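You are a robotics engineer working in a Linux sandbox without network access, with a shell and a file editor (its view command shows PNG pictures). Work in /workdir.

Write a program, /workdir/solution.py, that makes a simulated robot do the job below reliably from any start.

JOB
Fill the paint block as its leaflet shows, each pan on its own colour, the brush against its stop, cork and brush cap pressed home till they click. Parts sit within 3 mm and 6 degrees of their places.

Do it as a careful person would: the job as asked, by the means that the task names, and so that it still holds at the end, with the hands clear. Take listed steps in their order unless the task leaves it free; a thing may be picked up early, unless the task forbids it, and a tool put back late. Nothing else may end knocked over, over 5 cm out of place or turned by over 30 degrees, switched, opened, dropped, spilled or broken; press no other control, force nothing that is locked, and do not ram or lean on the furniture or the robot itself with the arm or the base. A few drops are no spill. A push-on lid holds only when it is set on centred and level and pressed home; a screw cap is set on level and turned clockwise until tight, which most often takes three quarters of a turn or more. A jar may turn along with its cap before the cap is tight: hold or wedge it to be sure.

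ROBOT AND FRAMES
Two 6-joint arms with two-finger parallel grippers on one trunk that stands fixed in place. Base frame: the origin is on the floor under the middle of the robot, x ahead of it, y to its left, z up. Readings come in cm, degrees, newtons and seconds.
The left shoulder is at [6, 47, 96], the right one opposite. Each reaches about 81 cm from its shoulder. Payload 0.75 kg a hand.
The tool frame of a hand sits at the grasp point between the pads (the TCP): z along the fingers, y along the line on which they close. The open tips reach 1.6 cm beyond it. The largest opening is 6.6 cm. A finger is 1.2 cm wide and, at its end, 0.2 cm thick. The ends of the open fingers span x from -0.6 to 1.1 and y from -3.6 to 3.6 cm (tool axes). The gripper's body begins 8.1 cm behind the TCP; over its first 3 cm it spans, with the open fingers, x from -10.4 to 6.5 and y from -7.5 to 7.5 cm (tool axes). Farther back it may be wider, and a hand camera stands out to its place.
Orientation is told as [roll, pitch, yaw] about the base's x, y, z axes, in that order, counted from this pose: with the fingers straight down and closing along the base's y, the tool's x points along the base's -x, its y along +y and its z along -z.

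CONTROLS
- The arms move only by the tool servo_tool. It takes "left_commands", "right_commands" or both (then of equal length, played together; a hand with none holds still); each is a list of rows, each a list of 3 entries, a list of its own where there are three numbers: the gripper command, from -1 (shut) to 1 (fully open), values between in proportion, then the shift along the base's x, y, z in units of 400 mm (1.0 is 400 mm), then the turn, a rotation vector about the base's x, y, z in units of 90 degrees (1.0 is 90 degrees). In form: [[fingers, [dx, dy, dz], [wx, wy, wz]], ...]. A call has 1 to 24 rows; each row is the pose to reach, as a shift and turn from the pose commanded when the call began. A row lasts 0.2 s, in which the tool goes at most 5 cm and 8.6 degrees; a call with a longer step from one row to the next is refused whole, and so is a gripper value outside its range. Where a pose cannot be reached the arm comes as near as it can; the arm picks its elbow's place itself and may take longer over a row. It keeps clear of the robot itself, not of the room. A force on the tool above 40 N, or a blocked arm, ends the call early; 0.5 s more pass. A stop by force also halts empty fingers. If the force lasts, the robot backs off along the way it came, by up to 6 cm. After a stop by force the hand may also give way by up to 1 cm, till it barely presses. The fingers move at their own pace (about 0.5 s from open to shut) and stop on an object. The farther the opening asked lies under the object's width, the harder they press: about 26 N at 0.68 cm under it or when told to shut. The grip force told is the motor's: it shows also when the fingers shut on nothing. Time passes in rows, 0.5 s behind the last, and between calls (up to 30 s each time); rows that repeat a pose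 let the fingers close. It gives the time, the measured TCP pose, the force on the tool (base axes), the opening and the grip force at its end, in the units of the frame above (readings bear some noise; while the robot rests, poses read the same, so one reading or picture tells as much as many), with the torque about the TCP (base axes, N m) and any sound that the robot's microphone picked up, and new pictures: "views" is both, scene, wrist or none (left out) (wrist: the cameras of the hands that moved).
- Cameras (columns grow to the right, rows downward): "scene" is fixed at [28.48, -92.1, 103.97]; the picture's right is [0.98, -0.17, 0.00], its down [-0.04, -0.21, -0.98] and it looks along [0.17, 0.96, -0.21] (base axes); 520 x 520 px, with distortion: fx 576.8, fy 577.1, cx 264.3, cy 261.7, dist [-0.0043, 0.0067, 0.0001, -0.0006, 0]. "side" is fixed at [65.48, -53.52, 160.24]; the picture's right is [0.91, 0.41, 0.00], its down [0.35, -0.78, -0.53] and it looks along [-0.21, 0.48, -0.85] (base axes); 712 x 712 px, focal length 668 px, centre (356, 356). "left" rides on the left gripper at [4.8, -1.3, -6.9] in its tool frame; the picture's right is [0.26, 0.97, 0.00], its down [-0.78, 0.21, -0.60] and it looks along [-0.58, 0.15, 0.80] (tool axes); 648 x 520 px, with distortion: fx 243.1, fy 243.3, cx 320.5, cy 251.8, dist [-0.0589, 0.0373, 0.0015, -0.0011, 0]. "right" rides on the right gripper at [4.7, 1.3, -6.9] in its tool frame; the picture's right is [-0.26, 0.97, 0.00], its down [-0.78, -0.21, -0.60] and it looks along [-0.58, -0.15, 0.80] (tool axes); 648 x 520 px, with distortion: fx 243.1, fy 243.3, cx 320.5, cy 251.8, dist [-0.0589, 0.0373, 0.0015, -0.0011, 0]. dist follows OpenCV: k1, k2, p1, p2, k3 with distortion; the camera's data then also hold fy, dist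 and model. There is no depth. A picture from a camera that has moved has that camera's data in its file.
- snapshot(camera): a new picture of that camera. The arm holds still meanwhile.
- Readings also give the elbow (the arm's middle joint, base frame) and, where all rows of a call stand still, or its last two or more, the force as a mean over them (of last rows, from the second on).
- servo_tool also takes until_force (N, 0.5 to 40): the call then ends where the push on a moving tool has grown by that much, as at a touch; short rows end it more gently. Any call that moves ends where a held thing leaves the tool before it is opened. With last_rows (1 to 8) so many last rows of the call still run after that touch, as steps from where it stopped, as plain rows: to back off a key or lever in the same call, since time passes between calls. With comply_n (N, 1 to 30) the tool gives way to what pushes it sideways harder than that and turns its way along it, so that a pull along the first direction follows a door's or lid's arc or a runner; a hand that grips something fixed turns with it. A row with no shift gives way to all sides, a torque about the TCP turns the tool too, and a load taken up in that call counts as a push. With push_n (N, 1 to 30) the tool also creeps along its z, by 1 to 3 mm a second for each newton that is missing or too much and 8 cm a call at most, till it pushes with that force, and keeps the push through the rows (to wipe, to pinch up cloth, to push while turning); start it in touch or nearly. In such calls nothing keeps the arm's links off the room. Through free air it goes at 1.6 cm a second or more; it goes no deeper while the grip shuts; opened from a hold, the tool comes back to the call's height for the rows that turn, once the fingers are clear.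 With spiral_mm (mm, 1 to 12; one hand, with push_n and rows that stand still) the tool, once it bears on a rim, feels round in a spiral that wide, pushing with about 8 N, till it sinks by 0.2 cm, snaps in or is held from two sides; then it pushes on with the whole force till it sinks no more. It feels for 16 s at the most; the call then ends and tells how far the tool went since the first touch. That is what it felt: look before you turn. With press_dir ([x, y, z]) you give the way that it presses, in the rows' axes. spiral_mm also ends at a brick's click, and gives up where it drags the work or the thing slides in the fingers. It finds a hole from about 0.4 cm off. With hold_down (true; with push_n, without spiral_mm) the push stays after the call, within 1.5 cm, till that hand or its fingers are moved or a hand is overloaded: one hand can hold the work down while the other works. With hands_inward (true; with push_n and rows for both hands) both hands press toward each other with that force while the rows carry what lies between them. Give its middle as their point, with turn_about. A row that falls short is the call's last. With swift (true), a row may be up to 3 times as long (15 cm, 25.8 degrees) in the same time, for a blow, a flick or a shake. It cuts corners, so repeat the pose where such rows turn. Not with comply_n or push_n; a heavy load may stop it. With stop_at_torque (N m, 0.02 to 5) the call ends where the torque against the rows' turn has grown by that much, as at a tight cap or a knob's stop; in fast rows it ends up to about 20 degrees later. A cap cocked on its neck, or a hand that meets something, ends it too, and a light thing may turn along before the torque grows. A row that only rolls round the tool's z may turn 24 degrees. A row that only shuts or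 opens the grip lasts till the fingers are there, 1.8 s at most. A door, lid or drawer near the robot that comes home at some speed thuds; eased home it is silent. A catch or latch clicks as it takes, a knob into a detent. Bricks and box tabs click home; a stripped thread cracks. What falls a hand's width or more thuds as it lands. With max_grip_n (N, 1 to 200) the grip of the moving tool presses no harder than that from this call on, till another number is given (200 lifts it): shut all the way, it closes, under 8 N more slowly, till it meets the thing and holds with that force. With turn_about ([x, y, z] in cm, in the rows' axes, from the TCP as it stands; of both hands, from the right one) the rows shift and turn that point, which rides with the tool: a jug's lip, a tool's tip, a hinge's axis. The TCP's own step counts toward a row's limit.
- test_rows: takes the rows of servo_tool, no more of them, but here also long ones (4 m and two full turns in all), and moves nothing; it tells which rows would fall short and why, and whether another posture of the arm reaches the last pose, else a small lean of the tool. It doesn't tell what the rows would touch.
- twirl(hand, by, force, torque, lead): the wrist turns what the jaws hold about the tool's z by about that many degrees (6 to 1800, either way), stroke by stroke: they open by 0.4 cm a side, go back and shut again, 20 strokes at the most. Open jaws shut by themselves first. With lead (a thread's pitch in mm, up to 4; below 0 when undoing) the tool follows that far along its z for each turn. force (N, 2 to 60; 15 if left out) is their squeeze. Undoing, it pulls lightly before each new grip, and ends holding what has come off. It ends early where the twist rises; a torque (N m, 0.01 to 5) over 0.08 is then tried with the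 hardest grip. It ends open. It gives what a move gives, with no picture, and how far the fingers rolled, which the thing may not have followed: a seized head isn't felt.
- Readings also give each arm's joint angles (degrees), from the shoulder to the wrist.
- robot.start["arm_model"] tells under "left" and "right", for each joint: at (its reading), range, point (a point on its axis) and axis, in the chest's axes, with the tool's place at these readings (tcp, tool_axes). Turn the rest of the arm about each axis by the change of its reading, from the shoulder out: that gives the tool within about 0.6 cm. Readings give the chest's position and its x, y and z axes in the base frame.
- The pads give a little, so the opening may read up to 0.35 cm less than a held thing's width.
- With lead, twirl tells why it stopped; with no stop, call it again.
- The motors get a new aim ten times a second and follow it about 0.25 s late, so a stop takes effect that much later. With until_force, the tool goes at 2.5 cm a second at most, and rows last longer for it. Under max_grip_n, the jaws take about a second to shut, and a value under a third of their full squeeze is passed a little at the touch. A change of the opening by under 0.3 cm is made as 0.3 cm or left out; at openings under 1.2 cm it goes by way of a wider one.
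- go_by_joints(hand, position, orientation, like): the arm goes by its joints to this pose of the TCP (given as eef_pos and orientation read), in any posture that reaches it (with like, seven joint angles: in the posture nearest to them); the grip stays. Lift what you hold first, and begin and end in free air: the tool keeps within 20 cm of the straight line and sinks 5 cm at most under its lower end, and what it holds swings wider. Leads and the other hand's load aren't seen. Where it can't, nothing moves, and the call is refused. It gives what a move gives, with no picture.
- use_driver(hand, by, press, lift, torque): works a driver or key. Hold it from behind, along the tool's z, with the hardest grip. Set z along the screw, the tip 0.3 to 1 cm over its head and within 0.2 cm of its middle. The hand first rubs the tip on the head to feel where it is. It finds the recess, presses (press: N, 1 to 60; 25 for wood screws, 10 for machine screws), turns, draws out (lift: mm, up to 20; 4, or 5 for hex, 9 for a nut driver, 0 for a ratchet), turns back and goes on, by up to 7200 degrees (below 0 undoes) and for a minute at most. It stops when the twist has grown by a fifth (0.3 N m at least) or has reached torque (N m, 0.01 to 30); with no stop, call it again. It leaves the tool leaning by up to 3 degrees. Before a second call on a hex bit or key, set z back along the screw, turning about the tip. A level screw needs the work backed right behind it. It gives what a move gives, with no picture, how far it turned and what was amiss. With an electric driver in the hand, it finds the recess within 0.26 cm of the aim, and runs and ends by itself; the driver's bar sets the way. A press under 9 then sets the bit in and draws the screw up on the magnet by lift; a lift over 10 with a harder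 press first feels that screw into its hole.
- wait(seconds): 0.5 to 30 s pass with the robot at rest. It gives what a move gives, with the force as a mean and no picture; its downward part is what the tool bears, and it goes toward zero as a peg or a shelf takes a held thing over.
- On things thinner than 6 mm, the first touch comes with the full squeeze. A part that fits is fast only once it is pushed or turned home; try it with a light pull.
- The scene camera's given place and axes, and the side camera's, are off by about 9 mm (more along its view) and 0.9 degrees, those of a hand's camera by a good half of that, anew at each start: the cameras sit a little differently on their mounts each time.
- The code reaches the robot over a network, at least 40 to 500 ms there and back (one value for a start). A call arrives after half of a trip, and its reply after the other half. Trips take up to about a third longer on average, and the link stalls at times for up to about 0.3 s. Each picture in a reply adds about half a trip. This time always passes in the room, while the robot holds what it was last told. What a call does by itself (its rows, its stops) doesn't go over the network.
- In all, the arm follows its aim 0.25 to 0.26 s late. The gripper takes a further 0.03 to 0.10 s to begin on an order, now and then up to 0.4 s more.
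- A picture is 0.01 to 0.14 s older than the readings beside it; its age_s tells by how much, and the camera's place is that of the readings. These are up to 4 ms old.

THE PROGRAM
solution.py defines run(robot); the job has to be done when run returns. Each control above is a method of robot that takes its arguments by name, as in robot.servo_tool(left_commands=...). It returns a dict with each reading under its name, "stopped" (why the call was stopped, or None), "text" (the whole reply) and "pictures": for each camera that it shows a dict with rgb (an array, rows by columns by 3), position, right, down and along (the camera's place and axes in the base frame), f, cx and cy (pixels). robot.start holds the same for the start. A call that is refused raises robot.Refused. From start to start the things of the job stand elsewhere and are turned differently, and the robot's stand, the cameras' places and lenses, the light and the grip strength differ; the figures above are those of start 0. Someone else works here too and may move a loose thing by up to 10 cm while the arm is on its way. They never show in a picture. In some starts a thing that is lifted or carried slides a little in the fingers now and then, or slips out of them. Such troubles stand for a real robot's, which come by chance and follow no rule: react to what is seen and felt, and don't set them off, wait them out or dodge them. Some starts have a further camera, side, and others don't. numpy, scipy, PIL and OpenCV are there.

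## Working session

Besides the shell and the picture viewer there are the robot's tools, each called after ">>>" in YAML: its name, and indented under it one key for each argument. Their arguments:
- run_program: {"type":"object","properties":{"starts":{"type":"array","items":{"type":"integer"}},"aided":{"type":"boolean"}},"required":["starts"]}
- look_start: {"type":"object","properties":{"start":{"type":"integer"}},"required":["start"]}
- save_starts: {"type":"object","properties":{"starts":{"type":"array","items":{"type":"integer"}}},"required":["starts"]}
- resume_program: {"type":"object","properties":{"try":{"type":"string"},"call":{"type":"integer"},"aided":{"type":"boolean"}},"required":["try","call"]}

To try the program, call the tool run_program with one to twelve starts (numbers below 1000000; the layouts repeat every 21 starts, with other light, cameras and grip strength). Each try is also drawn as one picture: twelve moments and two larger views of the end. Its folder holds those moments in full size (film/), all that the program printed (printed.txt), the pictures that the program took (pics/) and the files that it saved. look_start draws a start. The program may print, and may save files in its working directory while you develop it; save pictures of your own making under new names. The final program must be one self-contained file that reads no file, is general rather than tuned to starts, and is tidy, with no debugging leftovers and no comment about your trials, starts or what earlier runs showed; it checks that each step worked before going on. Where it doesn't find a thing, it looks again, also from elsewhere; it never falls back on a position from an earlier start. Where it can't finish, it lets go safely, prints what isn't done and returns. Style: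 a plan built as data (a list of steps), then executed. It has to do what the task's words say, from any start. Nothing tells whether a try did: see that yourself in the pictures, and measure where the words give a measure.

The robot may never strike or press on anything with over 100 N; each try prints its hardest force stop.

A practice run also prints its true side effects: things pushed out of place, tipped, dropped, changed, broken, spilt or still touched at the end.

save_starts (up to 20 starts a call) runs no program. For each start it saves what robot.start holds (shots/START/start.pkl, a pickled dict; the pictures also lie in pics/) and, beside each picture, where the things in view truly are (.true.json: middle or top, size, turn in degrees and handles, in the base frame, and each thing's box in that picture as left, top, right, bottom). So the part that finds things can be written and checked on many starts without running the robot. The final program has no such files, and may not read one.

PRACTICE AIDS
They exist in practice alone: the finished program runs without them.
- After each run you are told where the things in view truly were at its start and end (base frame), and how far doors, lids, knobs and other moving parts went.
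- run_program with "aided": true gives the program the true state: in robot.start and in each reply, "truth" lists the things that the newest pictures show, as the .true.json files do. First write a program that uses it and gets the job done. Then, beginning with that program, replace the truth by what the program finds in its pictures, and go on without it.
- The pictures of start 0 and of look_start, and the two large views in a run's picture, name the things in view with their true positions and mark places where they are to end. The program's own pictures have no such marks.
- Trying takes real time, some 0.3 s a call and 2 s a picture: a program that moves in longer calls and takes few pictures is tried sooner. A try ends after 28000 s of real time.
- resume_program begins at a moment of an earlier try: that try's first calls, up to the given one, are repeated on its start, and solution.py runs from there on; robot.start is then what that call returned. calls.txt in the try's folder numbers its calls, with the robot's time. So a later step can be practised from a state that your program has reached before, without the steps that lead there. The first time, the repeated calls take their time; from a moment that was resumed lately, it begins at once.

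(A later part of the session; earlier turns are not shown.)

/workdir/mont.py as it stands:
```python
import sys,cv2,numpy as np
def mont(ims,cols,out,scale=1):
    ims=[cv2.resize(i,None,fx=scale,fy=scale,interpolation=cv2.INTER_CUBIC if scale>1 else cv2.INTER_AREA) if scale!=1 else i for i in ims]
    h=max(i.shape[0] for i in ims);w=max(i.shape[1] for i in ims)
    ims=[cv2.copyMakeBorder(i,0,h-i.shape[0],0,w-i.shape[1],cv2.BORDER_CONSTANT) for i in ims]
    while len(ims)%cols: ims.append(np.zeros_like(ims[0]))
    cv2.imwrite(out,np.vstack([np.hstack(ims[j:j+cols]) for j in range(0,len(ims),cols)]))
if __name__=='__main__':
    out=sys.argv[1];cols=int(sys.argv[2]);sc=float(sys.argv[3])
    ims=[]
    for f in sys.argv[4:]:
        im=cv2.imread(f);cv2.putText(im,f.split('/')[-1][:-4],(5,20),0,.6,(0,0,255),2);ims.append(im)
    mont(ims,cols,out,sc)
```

```bash
cd /workdir && cat src/h_scene.py src/g_bench.py
```

```text
# ---------------------------------------------------------------- keeping track of the table

BLOCK_BODY = box_corners((*-BLOCK_HALF, -BLOCK_HEIGHT), (*BLOCK_HALF, 0))
BLOCK_TOP = np.array(list(product(np.arange(-8.5, 9), np.arange(-6.5, 7), [0])))

# Where each hand looks over the table from (x, y, lean in degrees), and where it waits.
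LOOKOUTS = {"left": [(39, 28, 10), (50, 28, 30), (49, 6, 30), (39, 6, 10)],
            "right": [(39, -36, 10), (50, -36, 30), (49, -10, 30), (39, -10, 10)]}
PARKING = {"left": (30, 36, 92), "right": (30, -36, 92)}
DROOP = {"pot": 2.2, "cap": 1.5}                        # room under the parts that can hang far out of the fingers
PERCHES = {"cap": (0.65, 1.5, 2.25, 3.1), "brush": (2.25, 3.1), CAPPED: (2.25, 3.1)}   # likely heights on the block


class Scene:
    """What is known of the table, and the arms' ways of looking at it and moving over it."""

    def __init__(self, robot):
        self.arms = self.left, self.right = [Arm(robot, side) for side in LOOKOUTS]
        self.survey = self.bench = None
        self.station = None                             # the place that the block has been drawn to
        self.mouth_known = False                        # whether the cap's pose has its ends the right way round
        self.loose = {}                                 # poses of the parts that lie about
        self.lost = {}                                  # last poses of the parts that are not where they were
        self.seated = set()                             # names of the parts that are home
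        self.stuck = set()                              # names of the parts that could not be set aside

    @property
    def block(self):
        return self.survey.block

    def home(self, name):
        return self.block @ HOMES[name]

    def bodies(self, names=SIZES):
        poses = dict({name: self.home(name) for name in self.seated}, **self.loose)
        return [carry(pose, body_points(name)) for name, pose in poses.items() if name in names]

    def relief(self, *without):
        """The heights of all things over the table, leaving out the named ones."""
        if self.bench is None:
            return np.full(MAP.shape[:2], 2 * CLUTTER, np.float32)
        bodies, clutter = self.bodies(set(SIZES) - set(without)), self.bench.clutter
        if "block" not in without:
            bodies += [carry(self.block, body) for body in [BLOCK_BODY] + FITTINGS]
        hemmed_in = set(without) & set(self.loose) & (self.stuck | {"brush"})
        if hemmed_in:
            clutter = clutter & (grown(relief_of(self.bodies(hemmed_in)), 4.0) == 0)
        return np.maximum(np.maximum(self.bench.leaflet, clutter * np.float32(CLUTTER)), relief_of(bodies))

    def on_block(self, point, margin=0.0):
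        return (abs(carry(inv(self.block), point)[:2]) < BLOCK_HALF + margin).all()

    def by_block(self, name, point, margin=0.0):
        """Whether a part at this point lies on the block or, if it is the cap, near enough to lean on it."""
        return self.on_block(point, margin + 2.6 * (name == "cap"))

    # ------------------------------------------------------------ moving

    def park(self, arm):
        if not arm.parked:
            point = np.array(PARKING[arm.side], float)
            self.travel(arm, tool_at(point, arm.bearing(point), 0.15), alone=False)
            arm.parked = True

    def travel(self, arm, goal, alone=True, look=False):
        """Up, across and down to a pose, as low as the things on the way allow. The other arm leaves first."""
        if alone:
            self.park(self.right if arm is self.left else self.left)
        relief, start = grown(self.relief(), 0.8), arm.pose
        if norm(gap(start, goal)[:2]) > 5:
            relief = np.maximum(relief, CLUTTER)
        points = hand_points(arm.reading("grip_width") if arm.part else max(arm.width, arm.reading("grip_width")))
        if arm.part:
            body, down = carry(arm.held, body_points(arm.part)), -goal[2, :3] * DROOP.get(arm.part, 0)
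            points = np.vstack([points, body, body + down])
        final = arm.chain.posture(goal)
        for level in np.arange(min(start[2, 3], goal[2, 3]), TABLE + 26, 0.75):
            ends = [arm.within_reach(shifted(pose, UP * (level - pose[2, 3]))) if level > pose[2, 3] else pose
                    for pose in (start, goal)]
            first, last = arm.joints_for(ends[0], arm.joints), arm.joints_for(ends[1], final)
            first = arm.joints if ends[0] is start else first
            if first is None or last is None:
                continue
            across = np.linspace(first, last, 2 + int(abs(last - first).max() / np.radians(1.2)))
            if headroom(relief, np.array([arm.pose_at(joints) for joints in across]), points).min() > 0.7:
                up = [] if ends[0] is start else arm.line(ends[0], 1.2) + [first]
                down = [] if ends[1] is goal else [last] + arm.line(goal, 1.2, last)
                steps = np.ceil((abs(last - first) / np.radians([3.5, 4, 6, 7, 7, 7])).max())
                ease = np.linspace(0, 1, int(steps) + 3)[1:, None]
                across = list(first + (last - first) * (ease + 3 * ease ** 2 - 2 * ease ** 3) / 2)
                return arm.follow(up + across + down, rest=2 if look else 1, look=look)
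        raise Trouble(f"the {arm.side} arm has no free way there")

    def view_from(self, arm, point, distance, lean=15, swerve=0):
        """Goes to where the hand's camera sees a point from about this far and this side, and takes a picture."""
        ways = list(product(range(0, 55, 5), range(-45, 46, 15), distance + np.arange(0, 17, 4)))
        tools = np.array([tool_at(point, arm.bearing(point) + np.radians(side), np.radians(pitch))
                          @ frame(origin=(-1, 0, -back)) for pitch, side, back in ways])
        costs = abs(np.array(ways) - (lean, swerve, distance)) @ (1, 0.5, 10)
        best = cheapest(arm, tools, costs, grown(self.relief(), 1.0) + 1, OPEN)[1]
        if best is None:
            raise Trouble(f"the {arm.side} hand can't get a look there")
        self.travel(arm, tools[best], look=True)
        return hand_view(arm)

    def nearest_arm(self, point):
        return min(self.arms, key=lambda arm: norm(point - arm.chain.shoulder))

    # ------------------------------------------------------------ looking

    def overview(self, arm, shift=(0, 0, 0)):
        """Pictures of the arm's half of the table."""
        views = []
        arm.width = arm.width if arm.part else OPEN
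        for x, y, lean in LOOKOUTS[arm.side]:
            tools = (tool_at(np.add((x, y, TABLE + 14.5), shift), 0, pitch) for pitch in np.radians(range(lean, 60, 2)))
            self.travel(arm, next(tool for tool in tools if arm.spare(tool) > 0), look=True)
            if arm.mount is arm.drawn_mount:
                mount, share = find_mount(arm, View(arm.reply["pictures"][arm.side]))
                arm.mount = mount if share > 0.7 else arm.mount
            views.append(hand_view(arm))
        arm.cloth = commonest_colour(views)
        return views

    def look_over(self):
        """Finds the block, learns the arms' errors from it, finds the parts and maps the table."""
        if self.loose or self.lost or self.seated:
            return
        for arm in self.arms:
            arm.errors = np.zeros_like(arm.errors)
        views = self.overview(self.left) + self.overview(self.right)
        found = search_block(views)
        if found is None:
            views += self.overview(self.right, (-4, 8, 2)) + self.overview(self.left, (-4, -8, 2))
            found = search_block(views)
        if found is None:
            raise Trouble("the block is not in sight")
        self.survey = Survey(self.arms, place_of(found[0].pose @ found[1].pose))
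        self.survey.update(*found)
        for view in views:
            if view is not found[0]:
                self.learn_from(view)
        self.map_table(views)
        for arm in (self.right, self.left):
            for distance, lean, swerve in ((15, 10, 0), (11, 30, 30), (10, 10, -30), (12, 30, -15)):
                views.append(self.view_from(arm, self.block[:3, 3], distance, lean, swerve))
                if not self.learn_from(views[-1]):
                    raise Trouble("the block has moved")
        self.map_table(views)
        self.loose = find_parts(views, PARTS, lambda name, point: not self.on_block(point))
        self.lost = {name: None for name in PARTS if name not in self.loose}
        self.map_table(views)

    def look_again(self):
        """Finds the parts on the table and maps it anew."""
        if self.loose and not any(arm.part for arm in self.arms):
            views = self.overview(self.left) + self.overview(self.right)
            for name in [name for name, pose in self.loose.items() if not self.on_block(pose[:3, 3])]:
                self.lose(name)
            self.recognise(views)
            self.map_table(views)

    def learn_from(self, view):
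        """Corrects the arm's errors by the block in a picture. Tells whether the block shows there."""
        settle(view)
        fit = fit_block(view, self.block, slack=2.0)
        if fit.share < 0.85:
            place = np.r_[spot_block(view)[:2], self.survey.place[2]]
            if norm(place - self.survey.place) < 8:
                fit = fit_block(view, block_at(place), slack=2.0)
        if fit.share > 0.85 and fit.sought > 160 and not self.survey.update(view, fit):
            raise Trouble("the block has moved")
        return fit.loose_share > 0.8

    def map_table(self, views):
        for view in views:
            settle(view)
            read_colours(view)
        self.bench = Bench(views, [carry(self.block, BLOCK_BODY)] + self.bodies(set(PARTS) - {"brush"}))

    def hiding(self, view):
        """A mask of the parts that may hide some of the block."""
        arm, bodies = view.arm, self.bodies({"pot", "cork", *RODS} & self.seated)
        bodies += [carry(pose, body_points(name, 0.4)) for name, pose in self.loose.items()
                   if self.on_block(pose[:3, 3])]
        if arm.part:
            bodies.append(carry(view.tool @ arm.held, body_points(arm.part, 0.3)))
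        return view.cover([carry(inv(view.pose), body) for body in bodies])

    def track_block(self, view, slack=1.0):
        """Follows the block in a picture. Gives its pose as seen from there, or None if it doesn't show."""
        fit = fit_block(view, self.block, self.seated, self.hiding(view), slack)
        fewest = 45 * (slack if fit.loose_share > 0.95 else slack ** 2)
        if fit.sought < fewest or fit.loose_share < 0.7 or tilt(view.pose @ fit.pose) > 0.12:
            return None
        if not (self.survey.update(view, fit, 0.3 * slack ** 2) or self.survey.update(view, fit, 3.0)):
            return None
        expected, spread = inv(view.pose) @ self.block, np.diag([0.25] * 3 + [0.012] * 3) ** 2
        return view.pose @ nudged(expected, spread @ inv(spread + 4 * fit.covariance) @ gap(expected, fit.pose))

    def find_block(self, arm):
        """Looks for the block around where it was, then all over the table."""
        def pictures():
            for distance, swerve in ((15, 0), (19, 30), (19, -30)):
                yield [self.view_from(arm, self.block[:3, 3], distance, 20, swerve)]
            for each in self.arms:
                yield self.overview(each)

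        for views in pictures():
            if self.track_block(views[0], slack=2.0) is not None:
                return
            found = search_block(views, self.seated)
            if found:
                self.survey.place = place_of(found[0].pose @ found[1].pose)
                self.survey.loosen(3.0)
                if self.survey.update(*found):
                    return
        raise Trouble("the block is not in sight")

    def look(self, arm):
        """Takes in the picture of the arm's last reply: where the block is, and whether any part has gone."""
        view = hand_view(arm)
        view.block = self.track_block(view)
        read_colours(view)
        pixels = view.pixels(carry(self.block, BLOCK_TOP))
        if view.block is None and sample(view.bare, pixels)[view.clear(pixels)].sum() > 12:
            raise Trouble("the block has moved")
        for name, pose in list(self.loose.items()):
            if shows(view, name, pose) and not self.on_block(pose[:3, 3], 3.0):
                image = view.cover([carry(inv(view.pose) @ pose, body_points(name, 0.3))], 0) > view.hidden
                if view.bare[image].mean() > 0.9:
                    self.lose(name)
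        return view

    def block_in(self, view):
        """The block's pose as seen in a picture or, if too little of it shows there, as it was last found."""
        return self.block if view.block is None else view.block

    def lose(self, name):
        self.lost[name] = self.loose.pop(name)

    def unseat(self, name):
        self.seated.remove(name)
        self.loose[name] = self.home(name)

    def taken(self, name, point):
        """Whether what lies at this point must be something else than a lost part."""
        last, others = self.lost[name], [*self.loose.values(), *map(self.home, self.seated)]
        foreign = last is not None and norm(point[:2] - last[:2, 3]) > 13 and self.bench.clutter[cells(point)]
        occupied = any(norm(point[:2] - pose[:2, 3]) < 2 for pose in others)
        return foreign or occupied or self.bench.leaflet[cells(point)] > 2

    def fit_on_block(self, view, name, pose):
        """A part fitted as it lies on the block. The cap may lean on its edge or lie in the dish."""
        if name != "cap":
            return fit_seated(view, name, pose)
        floor = relief_of([carry(self.block, BLOCK_BODY)] + self.bodies(set(SIZES) - set(RODS)))
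        floor[norm(MAP - self.home("dish")[:3, 3], axis=-1) < 2.1] = DISH_FLOOR
        return fit_perched(view, pose, floor)

    def find_on_block(self, views, name):
        """The pose of a lost part that has come to lie on the block or against it, or None."""
        def near(pose):
            return pose is not None and self.by_block(name, pose[:3, 3], 1.0)

        def apart(pose, other):
            x, y, z = carry(inv(self.home(other)), pose[:3, 3])
            return norm((max(x - 2.8, 0) if other in BRUSHES else x, y, z)) > 0.9

        def agreement(fit):
            others = [self.fit_on_block(view, name, fit.world) for view in views if shows(view, name, fit.world)]
            return np.mean([fit.merit] + [other.merit - norm(gap(fit.world, other.world)[:3]) for other in others])

        fits = []
        for view in views:
            poses = [pose for height in PERCHES.get(name, (1.1, 2.2)) for pose in spot_part(view, name, TABLE + height)]
            fits += [self.fit_on_block(view, name, pose) for pose in [self.lost[name]] + poses if near(pose)]
        fits = [fit for fit in fits if min(fit.shown, fit.loose_share) > 0.8 and fit.merit > 0.45
                and near(fit.world) and all(apart(fit.world, other) for other in self.seated)]
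        return max(fits, key=agreement).world if fits else None

    def recognise(self, views):
        """Looks for the lost parts in these pictures."""
        def vacant(name, point):
            return not (self.by_block(name, point) or self.taken(name, point))

        for view in views:
            read_colours(view)
        found = find_parts(views, list(self.lost), vacant)
        for name in list(self.lost):
            pose = found[name] if name in found else self.find_on_block(views, name)
            doubtful = name == "cap" or name in found and name not in BRUSHES
            if pose is None or doubtful and fallen(views, name, self.floor_under(pose[:3, 3])) is not None:
                continue
            self.loose[name] = pose
            self.mouth_known &= name != "cap"
            del self.lost[name]

    def floor_under(self, point):
        return np.r_[point[:2], TABLE + BLOCK_HEIGHT * self.on_block(point)]

    def find_fallen(self, views, name):
        """The pose of a lost part that has fallen over or on end, as two closer pictures show it; else None."""
        points = [self.floor_under(pose[:3, 3]) for view in views for colour in outer_colours(name)
                  for pose in spot_part(view, name, TABLE + 2.1 * (name == "cap"), colour)]
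        fits = [fit_resting(views, name, point) for k, point in enumerate(points)
                if all(norm(point - other) > 1.5 for other in points[:k])]
        fits = [(merit, middle(name, pose)) for merit, pose in fits if merit > 0.5]
        points = [point for _, point in sorted(fits, key=lambda fit: -fit[0]) if not self.taken(name, point)]
        if not points:
            return None
        arm, close = self.nearest_arm(points[0]), []
        arm.width = OPEN
        for swerve in (-45, 45):
            self.view_from(arm, points[0], 8, 25, swerve)
            close.append(self.look(arm))
        self.recognise(close)
        return fallen(close, name, self.floor_under(points[0])) if name in self.lost else None

    def search(self):
        """Looks for lost parts around where they were, then all over the table.

        Gives the name and the pose of one that has fallen over, or None when all are found.
        """
        def pictures():
            for pose in [pose for pose in self.lost.values() if pose is not None]:
                arm = self.nearest_arm(pose[:3, 3])
                arm.width = OPEN
                yield [self.view_from(arm, pose[:3, 3] + along(arm.bearing(pose[:3, 3])) * ahead, 15, lean)
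                       for ahead, lean in ((2, 25), (-4, 5))]
            for shift in ((0, 0, 0), (-5, 7, -3)):
                for arm in sorted(self.arms, key=lambda arm: arm.parked):
                    yield self.overview(arm, shift)

        for views in pictures() if self.lost else ():
            self.recognise(views)
            for name in [name for name in self.lost if name not in BRUSHES]:
                pose = self.find_fallen(views, name) if name in self.lost else None
                if pose is not None:
                    return name, pose
            if not self.lost:
                return None
        if self.lost:
            raise Trouble(f"not in sight: {', '.join(self.lost)}")
# ---------------------------------------------------------------- a map of the table

CELL = 0.25
MAP_LOW, MAP_HIGH = np.array([20.0, -70.0]), np.array([92.0, 56.0])
MAP = np.stack(np.meshgrid(*map(np.arange, MAP_LOW, MAP_HIGH, [CELL] * 2), [TABLE], indexing="ij"), -1)[:, :, 0]
CLUTTER = 2.5                                           # the height taken for whatever is not known
LEAFLET_WIDTH, LEAFLET_SLOPE = 42.0, 2.3


def cells(points):
    index = np.clip(np.rint((points[..., :2] - MAP_LOW) / CELL), 0, np.array(MAP.shape[:2]) - 1).astype(np.int32)
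    return index[..., 0], index[..., 1]


def disc(radius):
    return cv2.getStructuringElement(cv2.MORPH_ELLIPSE, (2 * round(radius / CELL) + 1,) * 2)


def grown(layer, radius):
    return cv2.dilate(layer.astype(np.float32), disc(radius))


def room_in(free):
    """How far each cell is from the nearest one that is not free."""
    return cv2.distanceTransform(free.astype(np.uint8), cv2.DIST_L2, 5) * CELL


def relief_of(bodies):
    """The heights over the table of convex bodies, each given by points that span it."""
    heights = np.zeros(MAP.shape[:2], np.float32)
    for points in sorted(bodies, key=lambda points: points[:, 2].max()):
        outline = cv2.convexHull(np.stack(cells(points)[::-1], -1))
        cv2.fillConvexPoly(heights, outline, float(points[:, 2].max() - TABLE))
    return heights


def headroom(relief, tools, points):
    """How far the lowest of a hand's points stays above a relief, for each of the tool's poses."""
    world = points @ np.swapaxes(tools[..., :3, :3], -1, -2) + tools[..., None, :3, 3]
    return (world[..., 2] - TABLE - relief[cells(world)]).min(-1)


def paper_white(colours, cloth):
    ratios = np.log((colours + 1) / np.minimum(COLOURS["dish"] * cloth / CLOTH, 255))
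    return (np.ptp(ratios, axis=-1) < 0.12) & (ratios.mean(-1) > -0.45)


def leaflet_relief(paper):
    """The heights of the leaflets that stand where the map shows wide patches of paper.

    A whole one hides a stretch of the table that is wider than itself, so it is cut to the width of its foot.
    """
    _, labels, stats, _ = cv2.connectedComponentsWithStats(
        cv2.morphologyEx(paper.astype(np.uint8), cv2.MORPH_OPEN, disc(0.5)))
    heights = np.zeros(paper.shape, np.float32)
    for label in 1 + np.flatnonzero(stats[1:, cv2.CC_STAT_WIDTH] * CELL > 12):
        depth = np.maximum.accumulate((labels == label) & (MAP[..., 0] > 50)).cumsum(0) * CELL
        foot = np.flatnonzero(depth[-1] > np.median(depth[-1, (labels == label).any(0)]) - 2.0)
        if np.ptp(foot) * CELL > LEAFLET_WIDTH:
            depth[:, :foot[0]] = depth[:, foot[-1] + 1:] = 0
        np.maximum(heights, depth * LEAFLET_SLOPE, out=heights)
    return heights


class Bench:
    """Where the table's cloth is free of everything but the kit, and how high the other things stand."""

    def __init__(self, views, kit):
        seen, bare, white = np.zeros((3,) + MAP.shape[:2])
        for view in views:
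            pixels = view.pixels(MAP)
            shown = view.clear(pixels) & (norm(MAP - view.pose[:3, 3], axis=-1) < 48)
            seen += shown
            bare += shown * sample(view.bare.astype(np.float32), pixels)
            open_to_view = view.clear(pixels, view.cover([carry(inv(view.pose), body) for body in kit]))
            white += shown * open_to_view * paper_white(sample(view.smooth, pixels), view.cloth)
        kit = relief_of(kit)
        self.leaflet = leaflet_relief((white > 0.4 * seen) & (grown(kit, 0.5) == 0))
        cloth = (bare > 0.3 * seen) | (grown(kit, 1.5) > 0) | (grown(kit, 3.0) > CLUTTER)
        self.cloth = (cv2.morphologyEx(cloth.astype(np.uint8), cv2.MORPH_CLOSE, disc(0.75)) > 0) & (self.leaflet == 0)
        self.front = np.percentile(MAP[..., 0][bare > 0.5 * seen + 0.5], 1)
        self.cloth &= MAP[..., 0] > self.front
        self.clutter = ~self.cloth & (MAP[..., 0] > self.front + 1.5)


def hand_points(opening, margin=0.0):
    """Points on the fingers, the gripper's body and its cameras, in the tool's frame."""
    points = []
    for rise in (0, 0.4, 0.8, 1.3, 2, 3, 4.5, 6.5):
        xs = np.linspace(-0.24 - 0.35 * rise - margin, 0.76 + 0.2 * rise + margin, 4)
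        ys = opening / 2 + np.array([0, 0.25 + 0.42 * rise + margin])
        points += [(x, side * y, TIP[2] - rise) for x in xs for y in ys for side in (-1, 1)]
    points += [(x, y, -7.8 + margin) for x in (-3.5, 0, 3.5) for y in np.linspace(-7.5, 7.5, 7)]
    points += [(x, y, z + margin) for y in (-2.5, 0, 2.5)
               for x, z in ((-10.7 - margin, -11), (-10.7 - margin, -7.8), (-7, -7.8), (5.3, -6.2), (6.5, -7.8))]
    return np.array(points)


def crowding(tools, relief, opening):
    """A cost for each of the tool's poses that grows as the hand comes near other things; endless if they touch."""
    return sum(np.where(headroom(relief, tools, hand_points(opening, margin)) < -0.3, cost, 0.0)
               for margin, cost in ((0.2, np.inf), (0.55, 12.0), (1.0, 4.0)))


def cheapest(arm, tools, costs, relief, opening, reserve=0.0):
    """Of these poses of the tool, the cheapest that the arm reaches with its hand clear: its cost and index."""
    spare = arm.spare(tools)
    costs = costs + 30 * np.maximum(0.2 - spare, 0) + crowding(tools, relief, opening)
    costs = np.where(spare > reserve, costs, np.inf)
    reached = (k for k in np.argsort(costs) if costs[k] < np.inf and arm.joints_for(tools[k]) is not None)
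    best = next(reached, None)
    return (np.inf, None) if best is None else (costs[best], best)
```

```bash
cd /workdir && cat src/d_arm.py src/b_kit.py
```

```text
# ---------------------------------------------------------------- the arms

JOINTS = [0, 1, 3, 4, 5, 6]
FINGERS_DOWN = np.diag([-1.0, 1.0, -1.0])

# How far each joint sags for each cm that the upper arm, the forearm and the hand stand out.
SAG = np.radians([[0, 0, 0], [0.88, 0.63, 0.16], [0, 0.43, 0.22], [0, 0, 0], [0, 0, 0.27], [0, 0, 0]]) / 30
PLAY = np.radians([0.1, 0.17, 0.35, 0.14, 0.17, 0.14])  # half of each joint's friction band, with no load
PLAY_PER_SAG = np.array([0, 0.54, 0, 0, 0, 0])
STIFFNESS = 100 * np.array([43, 265, 227, 10.4, 37.1, 10.4])    # of each joint, N cm per radian
SPAN = 60.6                                             # from the shoulder to the wrist, stretched out
WRIST, TIP = np.array([0.0, 0.0, -20.0]), np.array([0.25, 0.0, 1.6])    # in the tool's frame
OPEN = 6.6


class Trouble(Exception):
    """A step did not come out as meant."""


def tool_at(tip, bearing, pitch):
    """The tool with its fingertips at a point, leaning by `pitch` so that they point along `bearing`."""
    rotation = turn(UP * bearing) @ turn(-LEFT * pitch) @ FINGERS_DOWN
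    return frame(rotation, tip - rotation @ TIP)


class Chain:
    """An arm's kinematics as its motors read them."""

    def __init__(self, start, side):
        model = start["arm_model"][side]
        chest = frame(np.array(start["chest axes"]).T, start["chest position"])
        self.home = np.radians(model["at"])[JOINTS]
        self.range = np.radians(model["range"])[JOINTS]
        self.points = carry(chest, model["point"])[JOINTS]
        self.axes = unit(np.array(model["axis"])[JOINTS] @ chest[:3, :3].T)
        self.tool = chest @ frame(upright(np.array(model["tool_axes"]).T), model["tcp"])
        self.shoulder = self.points[1]

    def links(self, joints):
        links = [np.eye(4)]
        for axis, point, angle in zip(self.axes, self.points, joints - self.home):
            rotation = turn(axis * angle)
            links.append(links[-1] @ frame(rotation, point - rotation @ point))
        return np.array(links)

    def pose(self, joints):
        return self.links(joints)[-1] @ self.tool

    def motion(self, joints):
        """The tool's pose, and the step that it makes for each joint's turn."""
        links = self.links(joints)
        tool = links[-1] @ self.tool
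        axes = np.einsum("nij,nj->ni", links[:-1, :3, :3], self.axes)
        points = np.einsum("nij,nj->ni", links[:-1, :3, :3], self.points) + links[:-1, :3, 3]
        return tool, np.hstack([np.cross(axes, tool[:3, 3] - points), axes]).T

    def lead(self, joints, ways=0):
        """How far the aim lies from the joints when they have come to rest from turning these ways (1, -1 or 0)."""
        links = self.links(joints)
        bends = [carry(links[k], self.points[k]) for k in (1, 2, 4)] + [carry(links[-1], self.tool[:3, 3])]
        sag = SAG @ np.diff(bends, axis=0) @ np.cross(links[1][:3, :3] @ self.axes[1], UP)
        return ways * (PLAY + PLAY_PER_SAG * abs(sag)) - sag

    def solve(self, pose, joints):
        """The joint angles near `joints` that give this pose, or None."""
        for _ in range(40):
            tool, jacobian = self.motion(joints)
            step = np.linalg.lstsq(jacobian, gap(tool, pose), rcond=None)[0]
            joints = joints + step * min(1.0, 0.3 / max(abs(step).max(), 1e-9))
            if abs(step).max() < 1e-4:
                return joints
        return None

    def posture(self, pose):
        """The elbow-up joint angles for a pose, or None."""
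        bearing = heading(carry(pose, WRIST) - self.shoulder)
        roll = wrap(bearing + np.pi / 2 - heading(pose[:3, 1]))
        mirror = np.sign(self.axes[0, 2])
        joints = self.solve(pose, np.array([mirror * bearing, 0.8, 1.0, 0.0, 1.1, mirror * roll]))
        return None if joints is None else wrap(joints)

    def allows(self, joints, with_room):
        """Whether the joints are within their ranges and the wrist is bent, with room to move on if asked for."""
        margin = np.radians([5, 0.5, 5, 8, 5, 8] if with_room else [2, 0.5, 2, 2, 2, 2])
        return (joints is not None and joints[4] > (0.25 if with_room else 0.12)
                and ((self.range[:, 0] + margin < joints) & (joints < self.range[:, 1] - margin)).all())


class Arm:
    """One arm. Its poses are true ones: readings corrected by what its camera has shown."""

    def __init__(self, robot, side):
        self.robot, self.side = robot, side
        self.chain = Chain(robot.start, side)
        self.errors = np.zeros(18)                      # of the joints, at the tool, at the shoulder
        self.joints = self.chain.home
        self.aim = self.joints + 0.75 * self.chain.lead(self.joints)
        self.drift = np.zeros(6)                        # of the aim, beyond what weight and friction explain
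        self.width = OPEN
        self.reply = robot.start
        self.mount = self.drawn_mount = inv(self.chain.tool) @ View(robot.start["pictures"][side]).pose
        self.cloth = CLOTH                              # as its camera last showed it
        self.part, self.held = None, None               # what it holds, and that part's pose in the tool's frame
        self.hold = None                                # the tool's pose in that part's frame when it was taken
        self.parked = self.clicked = False

    def reading(self, name):
        return self.reply[f"{self.side}_{name}"]

    def footing(self, errors):
        shoulder = frame(origin=self.chain.shoulder)
        return nudged(shoulder, errors[12:]) @ inv(shoulder)

    def pose_at(self, joints, errors=None):
        errors = self.errors if errors is None else errors
        return self.footing(errors) @ self.chain.pose(joints + errors[:6]) @ nudged(np.eye(4), errors[6:12])

    @property
    def pose(self):
        return self.pose_at(self.joints)

    def bearing(self, point):
        return heading(point - self.chain.shoulder)

    def spare(self, poses):
        """How much farther the wrist could go with ease; under the shoulder's height, its joint ends sooner."""
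        wrist = inv(nudged(np.eye(4), self.errors[6:12])) @ np.r_[WRIST, 1]
        line = (poses @ wrist)[..., :3] - self.chain.shoulder - self.errors[12:15]
        return SPAN * np.cos(np.maximum(0.23, 0.2 - np.arcsin(unit(line)[..., 2]))) - norm(line, axis=-1)

    def lean_for(self, points):
        """About how many degrees the tool has to lean outward to reach the table at these points."""
        leans, shoulder = np.arange(0, 61, 5), self.chain.shoulder
        tools = np.array([tool_at((shoulder[0] + 66, shoulder[1], TABLE + 1.5), 0, lean) for lean in np.radians(leans)])
        return np.interp(norm(points[..., :2] - shoulder[:2], axis=-1), 66 + self.spare(tools), leans, right=90)

    def within_reach(self, pose):
        """The pose, drawn toward the shoulder as far as need be."""
        return shifted(pose, along(self.bearing(carry(pose, WRIST))) * min(0.0, self.spare(pose) + 0.5))

    def joints_for(self, pose, near=None):
        """Readings at which the tool truly has this pose, or None."""
        if self.spare(pose) < -1.3:
            return None
        bare = inv(self.footing(self.errors)) @ pose @ inv(nudged(np.eye(4), self.errors[6:12]))
        joints = self.chain.posture(bare) if near is None else self.chain.solve(bare, near + self.errors[:6])
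        return joints - self.errors[:6] if self.chain.allows(joints, near is None) else None

    def through(self, poses, joints=None):
        """Joint angles that lead through the poses, one after the other."""
        path = [self.joints if joints is None else joints]
        for pose in poses:
            path.append(self.joints_for(pose, path[-1]))
            if path[-1] is None:
                raise Trouble(f"the {self.side} arm can't reach there")
        return path[1:]

    def line(self, goal, step, joints=None):
        """Joint angles along a straight line to the goal."""
        start = self.pose if joints is None else self.pose_at(joints)
        whole = gap(start, goal)
        count = int(np.ceil(max(norm(whole[:3]) / step, norm(whole[3:]) / (0.04 * step), 1)))
        return self.through([nudged(start, whole * k / count) for k in range(1, count + 1)], joints)

    def aims_for(self, path):
        """Aims that lead each joint by its friction, so that the arm itself keeps to the path."""
        aims, joints, lead = [self.aim], self.joints, self.aim - self.joints
        for goal in path:
            moves = abs(goal - joints) > np.radians(0.05)
            lead = np.where(moves, self.chain.lead(goal, np.sign(goal - joints)) + self.drift, lead)
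            joints = np.where(moves, goal, joints)
            last, step = aims[-1], joints + lead - aims[-1]
            way = gap(self.chain.pose(last), self.chain.pose(last + step))
            count = int(np.ceil(max(norm(way[:3]) / 4.6, norm(way[3:]) / 0.135, 1e-3)))
            aims += [last + step * k / count for k in range(1, count + 1)]
        return aims[1:]

    def commands(self, aims):
        origin = self.chain.pose(self.aim)
        steps = [gap(origin, self.chain.pose(aim)) for aim in aims]
        return {f"{self.side}_commands": [[float(self.width / OPEN * 2 - 1), (step[:3] / 40).tolist(),
                                           (step[3:] / (np.pi / 2)).tolist()] for step in steps]}

    def follow(self, path, rest=1, look=False, free=True):
        """Runs along joint angles, through `free` air or not, and takes a picture at the end if asked to."""
        before, aims = ([self.joints] + path)[max(len(path) - 3, 0)], self.aims_for(path)
        aims += aims[-1:] * rest
        self.parked = False
        while aims:
            batch, aims = aims[:24], aims[24:]
            reply = self.robot.servo_tool(**self.commands(batch), views="wrist" if look and not aims else "none")
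            self.note(reply, batch[-1])
            if reply["stopped"]:
                raise Trouble(f"the {self.side} arm stopped: {reply['stopped']}")
        if free:
            meant = path[-1] - before
            surplus = self.aim - self.joints - self.chain.lead(self.joints, np.sign(meant))
            self.drift += np.clip(abs(meant) / np.radians(4), 0.0, 0.12) * (surplus - self.drift)

    def note(self, reply, aim):
        self.reply = reply
        self.clicked |= any(sound in reply["text"] for sound in ("snap", "click"))
        rotation = Rotation.from_euler("xyz", self.reading("orientation"), degrees=True).as_matrix()
        rough = np.radians(self.reading("joint angles"))[JOINTS]
        fine = self.chain.solve(frame(rotation @ FINGERS_DOWN, self.reading("eef_pos")), rough)
        self.joints = rough if fine is None else fine
        if reply["stopped"] or "out of reach" in reply["text"]:
            force = np.array(self.reading("contact_force")) * (not reply["stopped"])
            aim = self.aim_to_press(-force, self.joints) - 0.25 * self.chain.lead(self.joints)
        self.aim = aim

    def move(self, goal, step, **options):
        self.follow(self.line(goal, step), **options)

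    def reach(self, goal, step, tolerance, tries):
        """Moves to a pose, and tries again while the fingertips end too far off."""
        for _ in range(tries):
            self.move(goal, step)
            if norm(carry(self.pose, TIP) - carry(goal, TIP)) < tolerance:
                return

    def descend(self, goal, pause):
        """Comes down on a pose, with a pause at a height over it to set the aim right."""
        self.reach(shifted(goal, UP * pause), 0.6, 0.4, 2)
        self.reach(goal, 0.35, 0.35, 2)

    def lift(self, height, **options):
        pose = self.pose
        first = self.line(self.within_reach(shifted(pose, UP * min(height, 1.0))), 0.5)
        self.follow(first + self.line(self.within_reach(shifted(pose, UP * height)), 1.5, first[-1]), **options)

    def grip(self, width, **options):
        """Sets the fingers and tells the opening that they come to."""
        self.width = min(width, OPEN)
        self.follow([self.joints], rest=3, free=False, **options)
        return self.reading("grip_width")

    def aim_to_press(self, force, joints):
        """The aim that lies past these joint angles by as much as a force at the fingertips bends the arm."""
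        tool, jacobian = self.chain.motion(joints)
        bend = np.r_[force, np.cross(tool[:3, :3] @ TIP, force)] @ jacobian / STIFFNESS
        return joints + self.chain.lead(joints) + self.drift + bend


def press(forces, anchors=()):
    """Lets each arm press with about its force (N, base axes), from its anchor (joint angles) or from where it is."""
    goals = {arm: arm.aim_to_press(force, dict(anchors).get(arm, arm.joints)) for arm, force in forces.items()}
    commands = {}
    for arm, goal in goals.items():
        commands.update(arm.commands([arm.aim + (goal - arm.aim) * min(1, k / 6) for k in range(1, 9)]))
    reply = next(iter(forces)).robot.servo_tool(**commands, views="none")
    for arm, goal in goals.items():
        arm.note(reply, goal)
# ---------------------------------------------------------------- the kit, as its leaflet shows it

TABLE = 74.0
BLOCK_HALF = np.array([10.0, 8.2])
BLOCK_HEIGHT = 1.6
WELL_DEPTH = 0.7
DISH_FLOOR = 1.2                                        # over the table, when the dish is in its well

# Colours as they look where the table's cloth looks like CLOTH.
CLOTH = np.array([160.0, 183.0, 200.0])
WOOD = np.array([250.0, 205.0, 140.0])
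WHITE = np.array([280.0, 277.0, 270.0])
PAINT = {"red": (232, 83, 77), "orange": (280, 170, 97), "yellow": (280, 245, 95),
         "blue": (103, 135, 215), "purple": (146, 98, 185), "pink": (280, 197, 216),
         "black": (90, 87, 86), "brown": (159, 115, 88), "green": (114, 177, 103)}
COLOURS = dict(PAINT, cloth=CLOTH, dish=(240, 236, 226), pot=(65, 125, 116), cork=(238, 187, 112),
               brush=(146, 146, 90), ferrule=(225, 222, 220), bristles=(180, 110, 72), cap=(245, 210, 105),
               white=WHITE)
DARKEST = {"cloth": 0.5, "dish": 0.6, "pot": 0.25, "brush": 0.6, "ferrule": 0.55, "bristles": 0.55, "cap": 0.4,
           "white": 0.6, "yellow": 0.72}
BRIGHTEST = {"cap": 1.7}
LENIENCE = {"ferrule": 0.5, "bristles": 0.7, "cap": 0.6}

# Round parts stand on a foot (radius, height); rods lie on their side (radius, length).
CAPPED = "capped brush"
SIZES = {**{name: (1.4, 1.6) for name in PAINT}, "dish": (2.4, 1.8), "pot": (2.0, 4.2), "cork": (2.0, 2.2),
         "brush": (0.65, 12.6), "cap": (0.65, 4.2), CAPPED: (0.65, 13.8)}
PARTS = [name for name in SIZES if name != CAPPED]
BRUSHES, RODS = ("brush", CAPPED), ("brush", CAPPED, "cap")

# The height of a rod's axis over the table, and its doubt; the bare brush's is that on its rest.
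LYING = {"brush": (1.18, 0.13), CAPPED: (0.65, 0.04), "cap": (0.65, 0.04)}

BRUSH_TIP, CAP_MOUTH = 6.3 * AHEAD, -2.1 * AHEAD

# Wells in the block's frame, whose origin is the middle of its top: x, y, radius.
WELLS = {name: (1.6 - 4.4 * (i % 3), 5.6 - 4.4 * (i // 3), 1.45) for i, name in enumerate(PAINT)}
WELLS.update(dish=(6.6, -1.6, 2.45), pot=(6.6, 5.0, 2.05))

# The brush's bed along the block's edge: its stop and its two pairs of pegs.
BED = -6.7
FITTINGS = [box_corners((-7.2, BED - 0.8, 0), (-6.6, BED + 0.8, 1.0))] + [
    box_corners((x - 0.3, BED - 1.1, 0), (x + 0.3, BED + 1.1, 0.62)) for x in (-4.8, 4.8)]

# Where each part belongs. The brush's x points to its tip, the cap's to its closed end.
HOMES = {name: flat(x, y, -WELL_DEPTH) for name, (x, y, _) in WELLS.items()}
HOMES.update({"cork": shifted(HOMES["pot"], UP * 3.24), "cap": flat(4.5, BED, 0.65),
              **{name: flat(-0.3, BED, 0.65) for name in BRUSHES}})
```

```bash
cd /workdir && P=runs/043_start194/pics; python mont.py /tmp/m194.png 3 0.9 $P/000_side.png $P/005_left.png $P/094_left.png $P/095_left.png $P/101_left.png $P/102_left.png $P/105_left.png $P/169_left.png $P/170_left.png $P/173_left.png $P/174_left.png $P/180_left.png; ls $P | grep -E "^(09[0-9]|10[0-2])" | tr '\n' ' '
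```

```text
090_right.json 090_right.png 094_left.json 094_left.png 095_left.json 095_left.png 101_left.json 101_left.png 102_left.json 102_left.png 
```

View /tmp/m194.png

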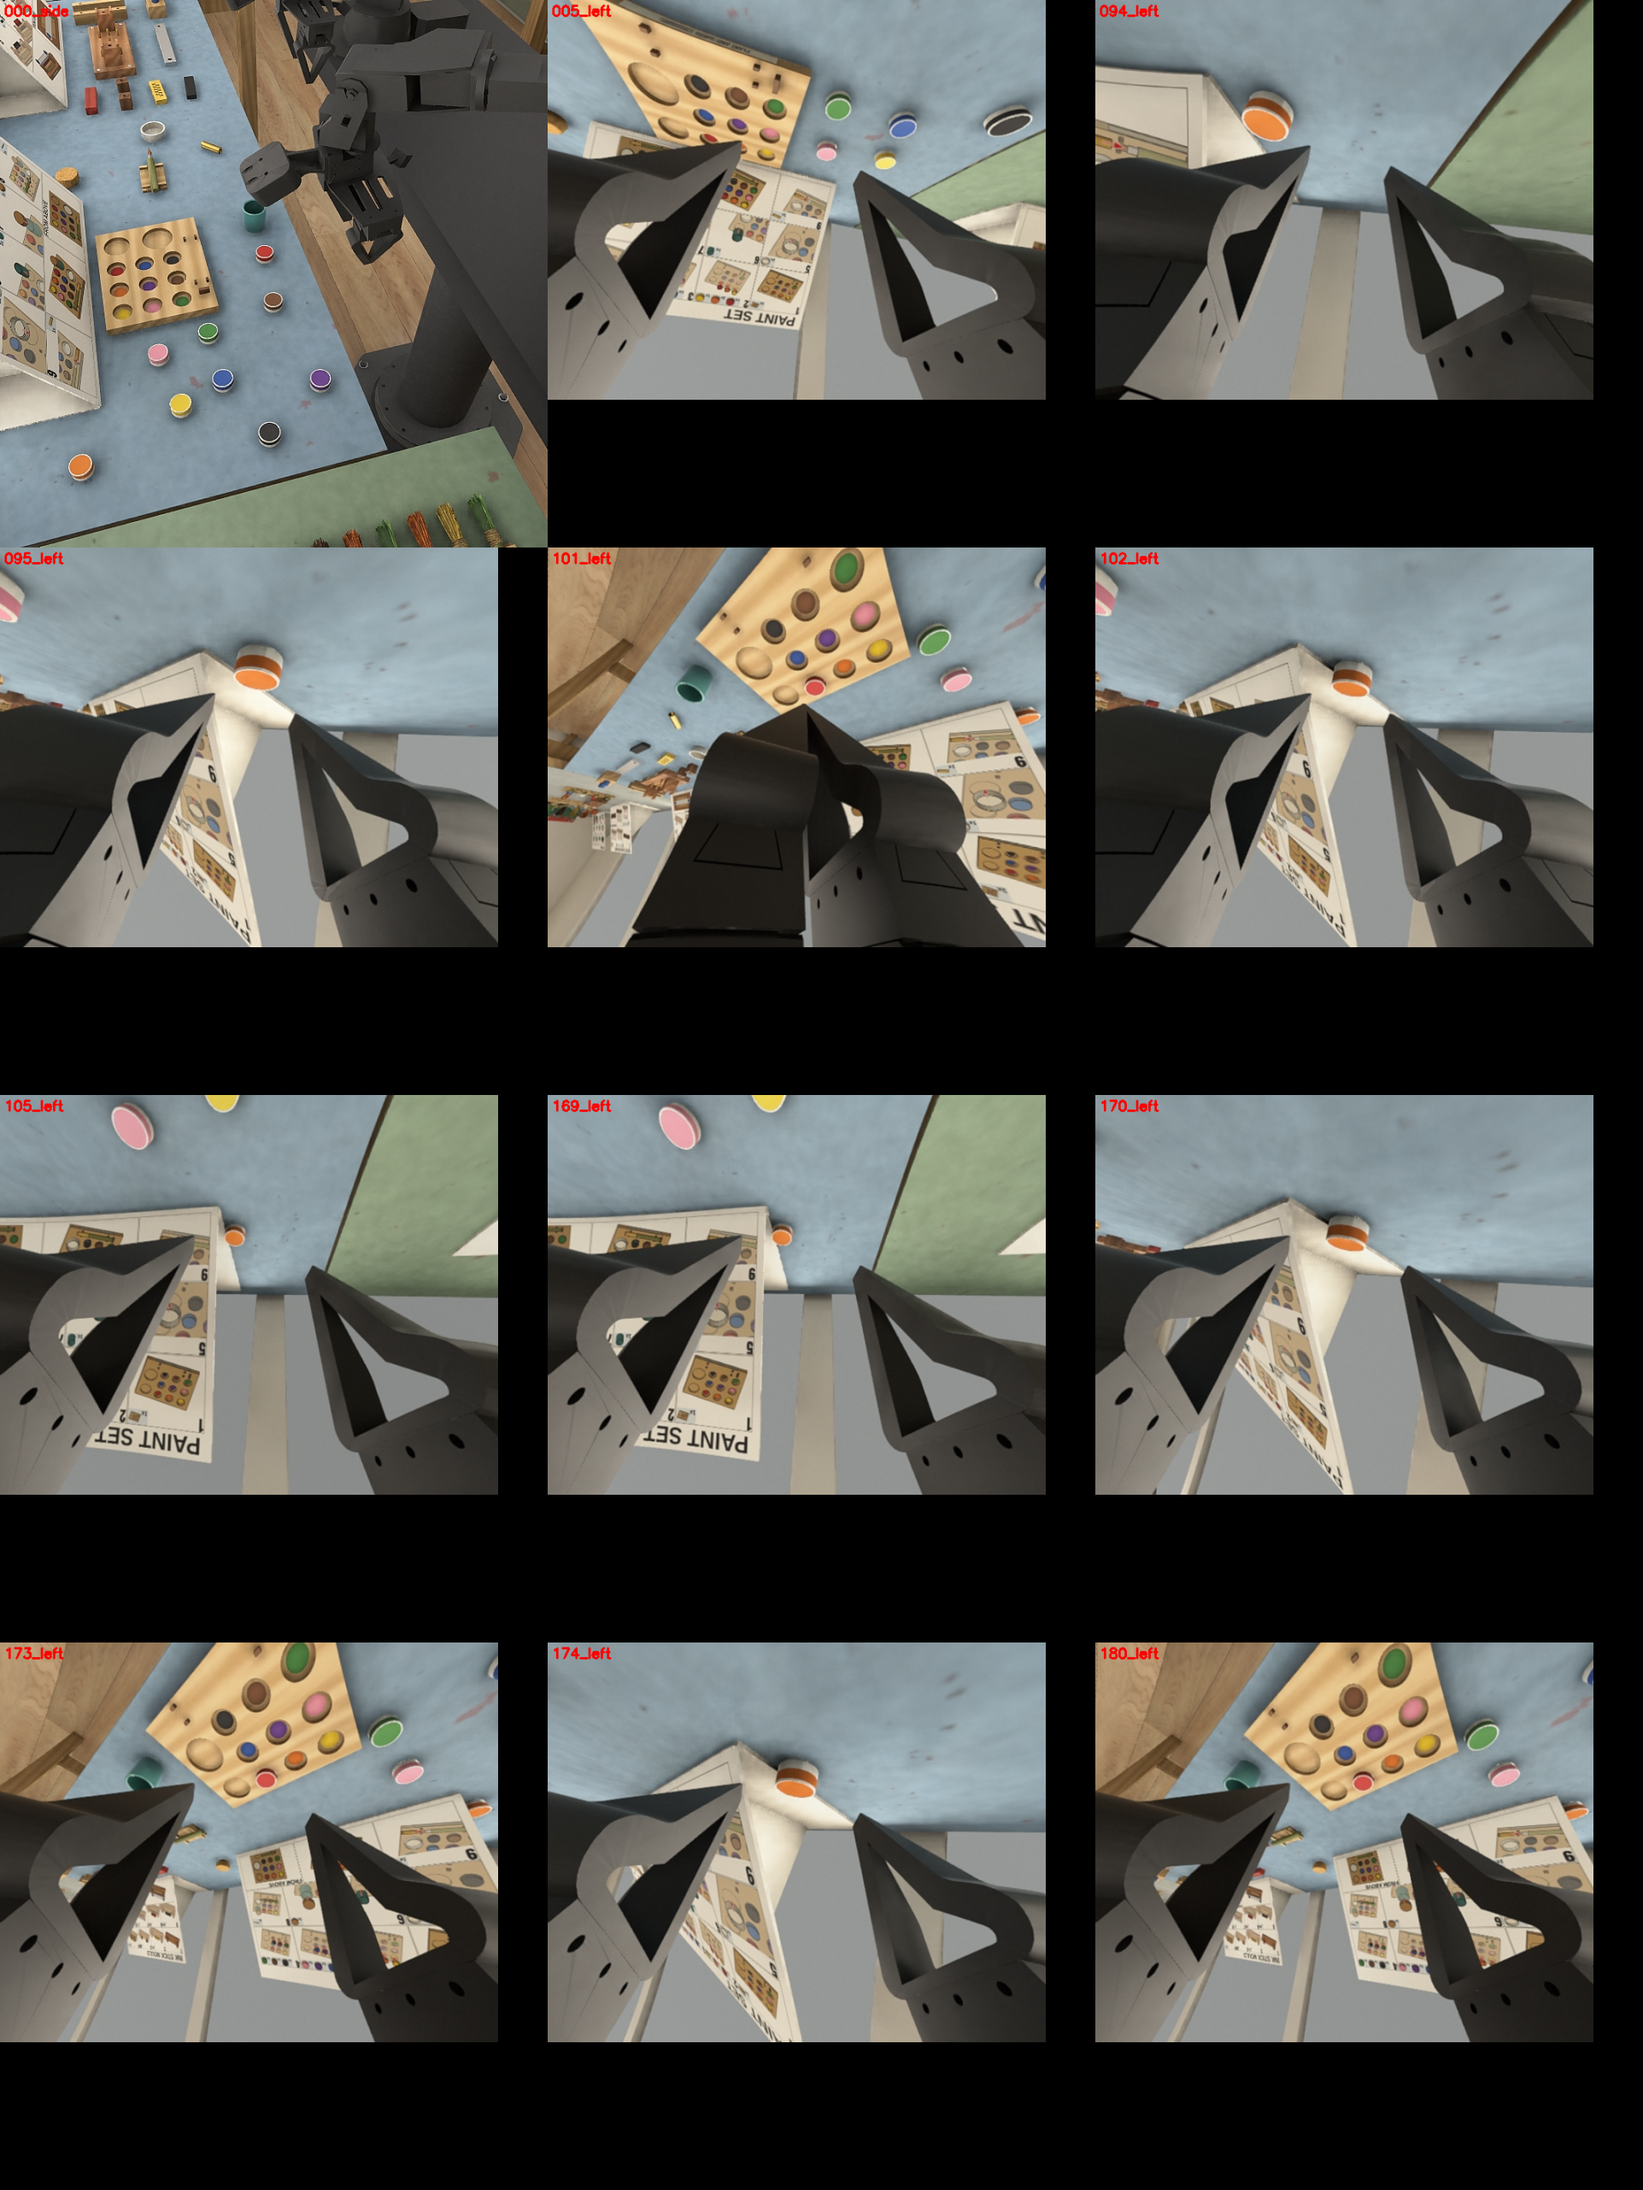

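>>> save_starts:
  starts: [194]

```text
shots/194: start.pkl, pics/000_scene.true.json, pics/000_right.true.json, pics/000_left.true.json, pics/000_side.true.json
```

```bash
cd /workdir; cat lib.py; cat runs/043_start194/pics/095_left.json | head -60; ls runs/041_start173
```

```text
import glob,pickle,json,time,sys
for _f in sorted(glob.glob('/workdir/src/*.py')):
    exec(compile(open(_f).read(),_f,'exec'))
from mont import mont
np.set_printoptions(precision=2,suppress=True,linewidth=200)
def dg(x): return np.r_[x[:3],np.degrees(x[3:])]
def truth_of(i): return {t['name']:t for f in glob.glob(f'/workdir/shots/{i}/pics/*.true.json') for t in json.load(open(f))['things']}
def overlay(view,items,scale=1,crop=None):
    im=np.clip(view.rgb,0,255).astype(np.uint8)[:,:,::-1]
    x0,y0,x1,y1=crop or (0,0,im.shape[1],im.shape[0])
    x0=max(0,int(x0));y0=max(0,int(y0))
    im=cv2.resize(im[y0:int(y1),x0:int(x1)],None,fx=scale,fy=scale,interpolation=cv2.INTER_CUBIC)
    for pose,table,col in items:
        px=view.project(carry(pose,table[:,:3]))
        for u in px[view.clear(px)]: cv2.circle(im,tuple(np.round((u-[x0,y0]+.5)*scale-.5).astype(int)),1,col,-1)
    return im
{"position": [64.09, 27.91, 79.97], "right": [0.6563, 0.7433, -0.1295], "down": [0.2045, -0.01, 0.9789], "along": [0.7263, -0.669, -0.1585], "f": 243.1, "cx": 320.5, "cy": 251.8, "fy": 243.3, "dist": [-0.0589, 0.0373, 0.0015, -0.0011, 0], "model": "radial", "age_s": 0.035}calls.txt
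dev.txt
film
film.png
keep.pkl
moves.pkl
pics
printed.txt
solution.py
state.pkl
```

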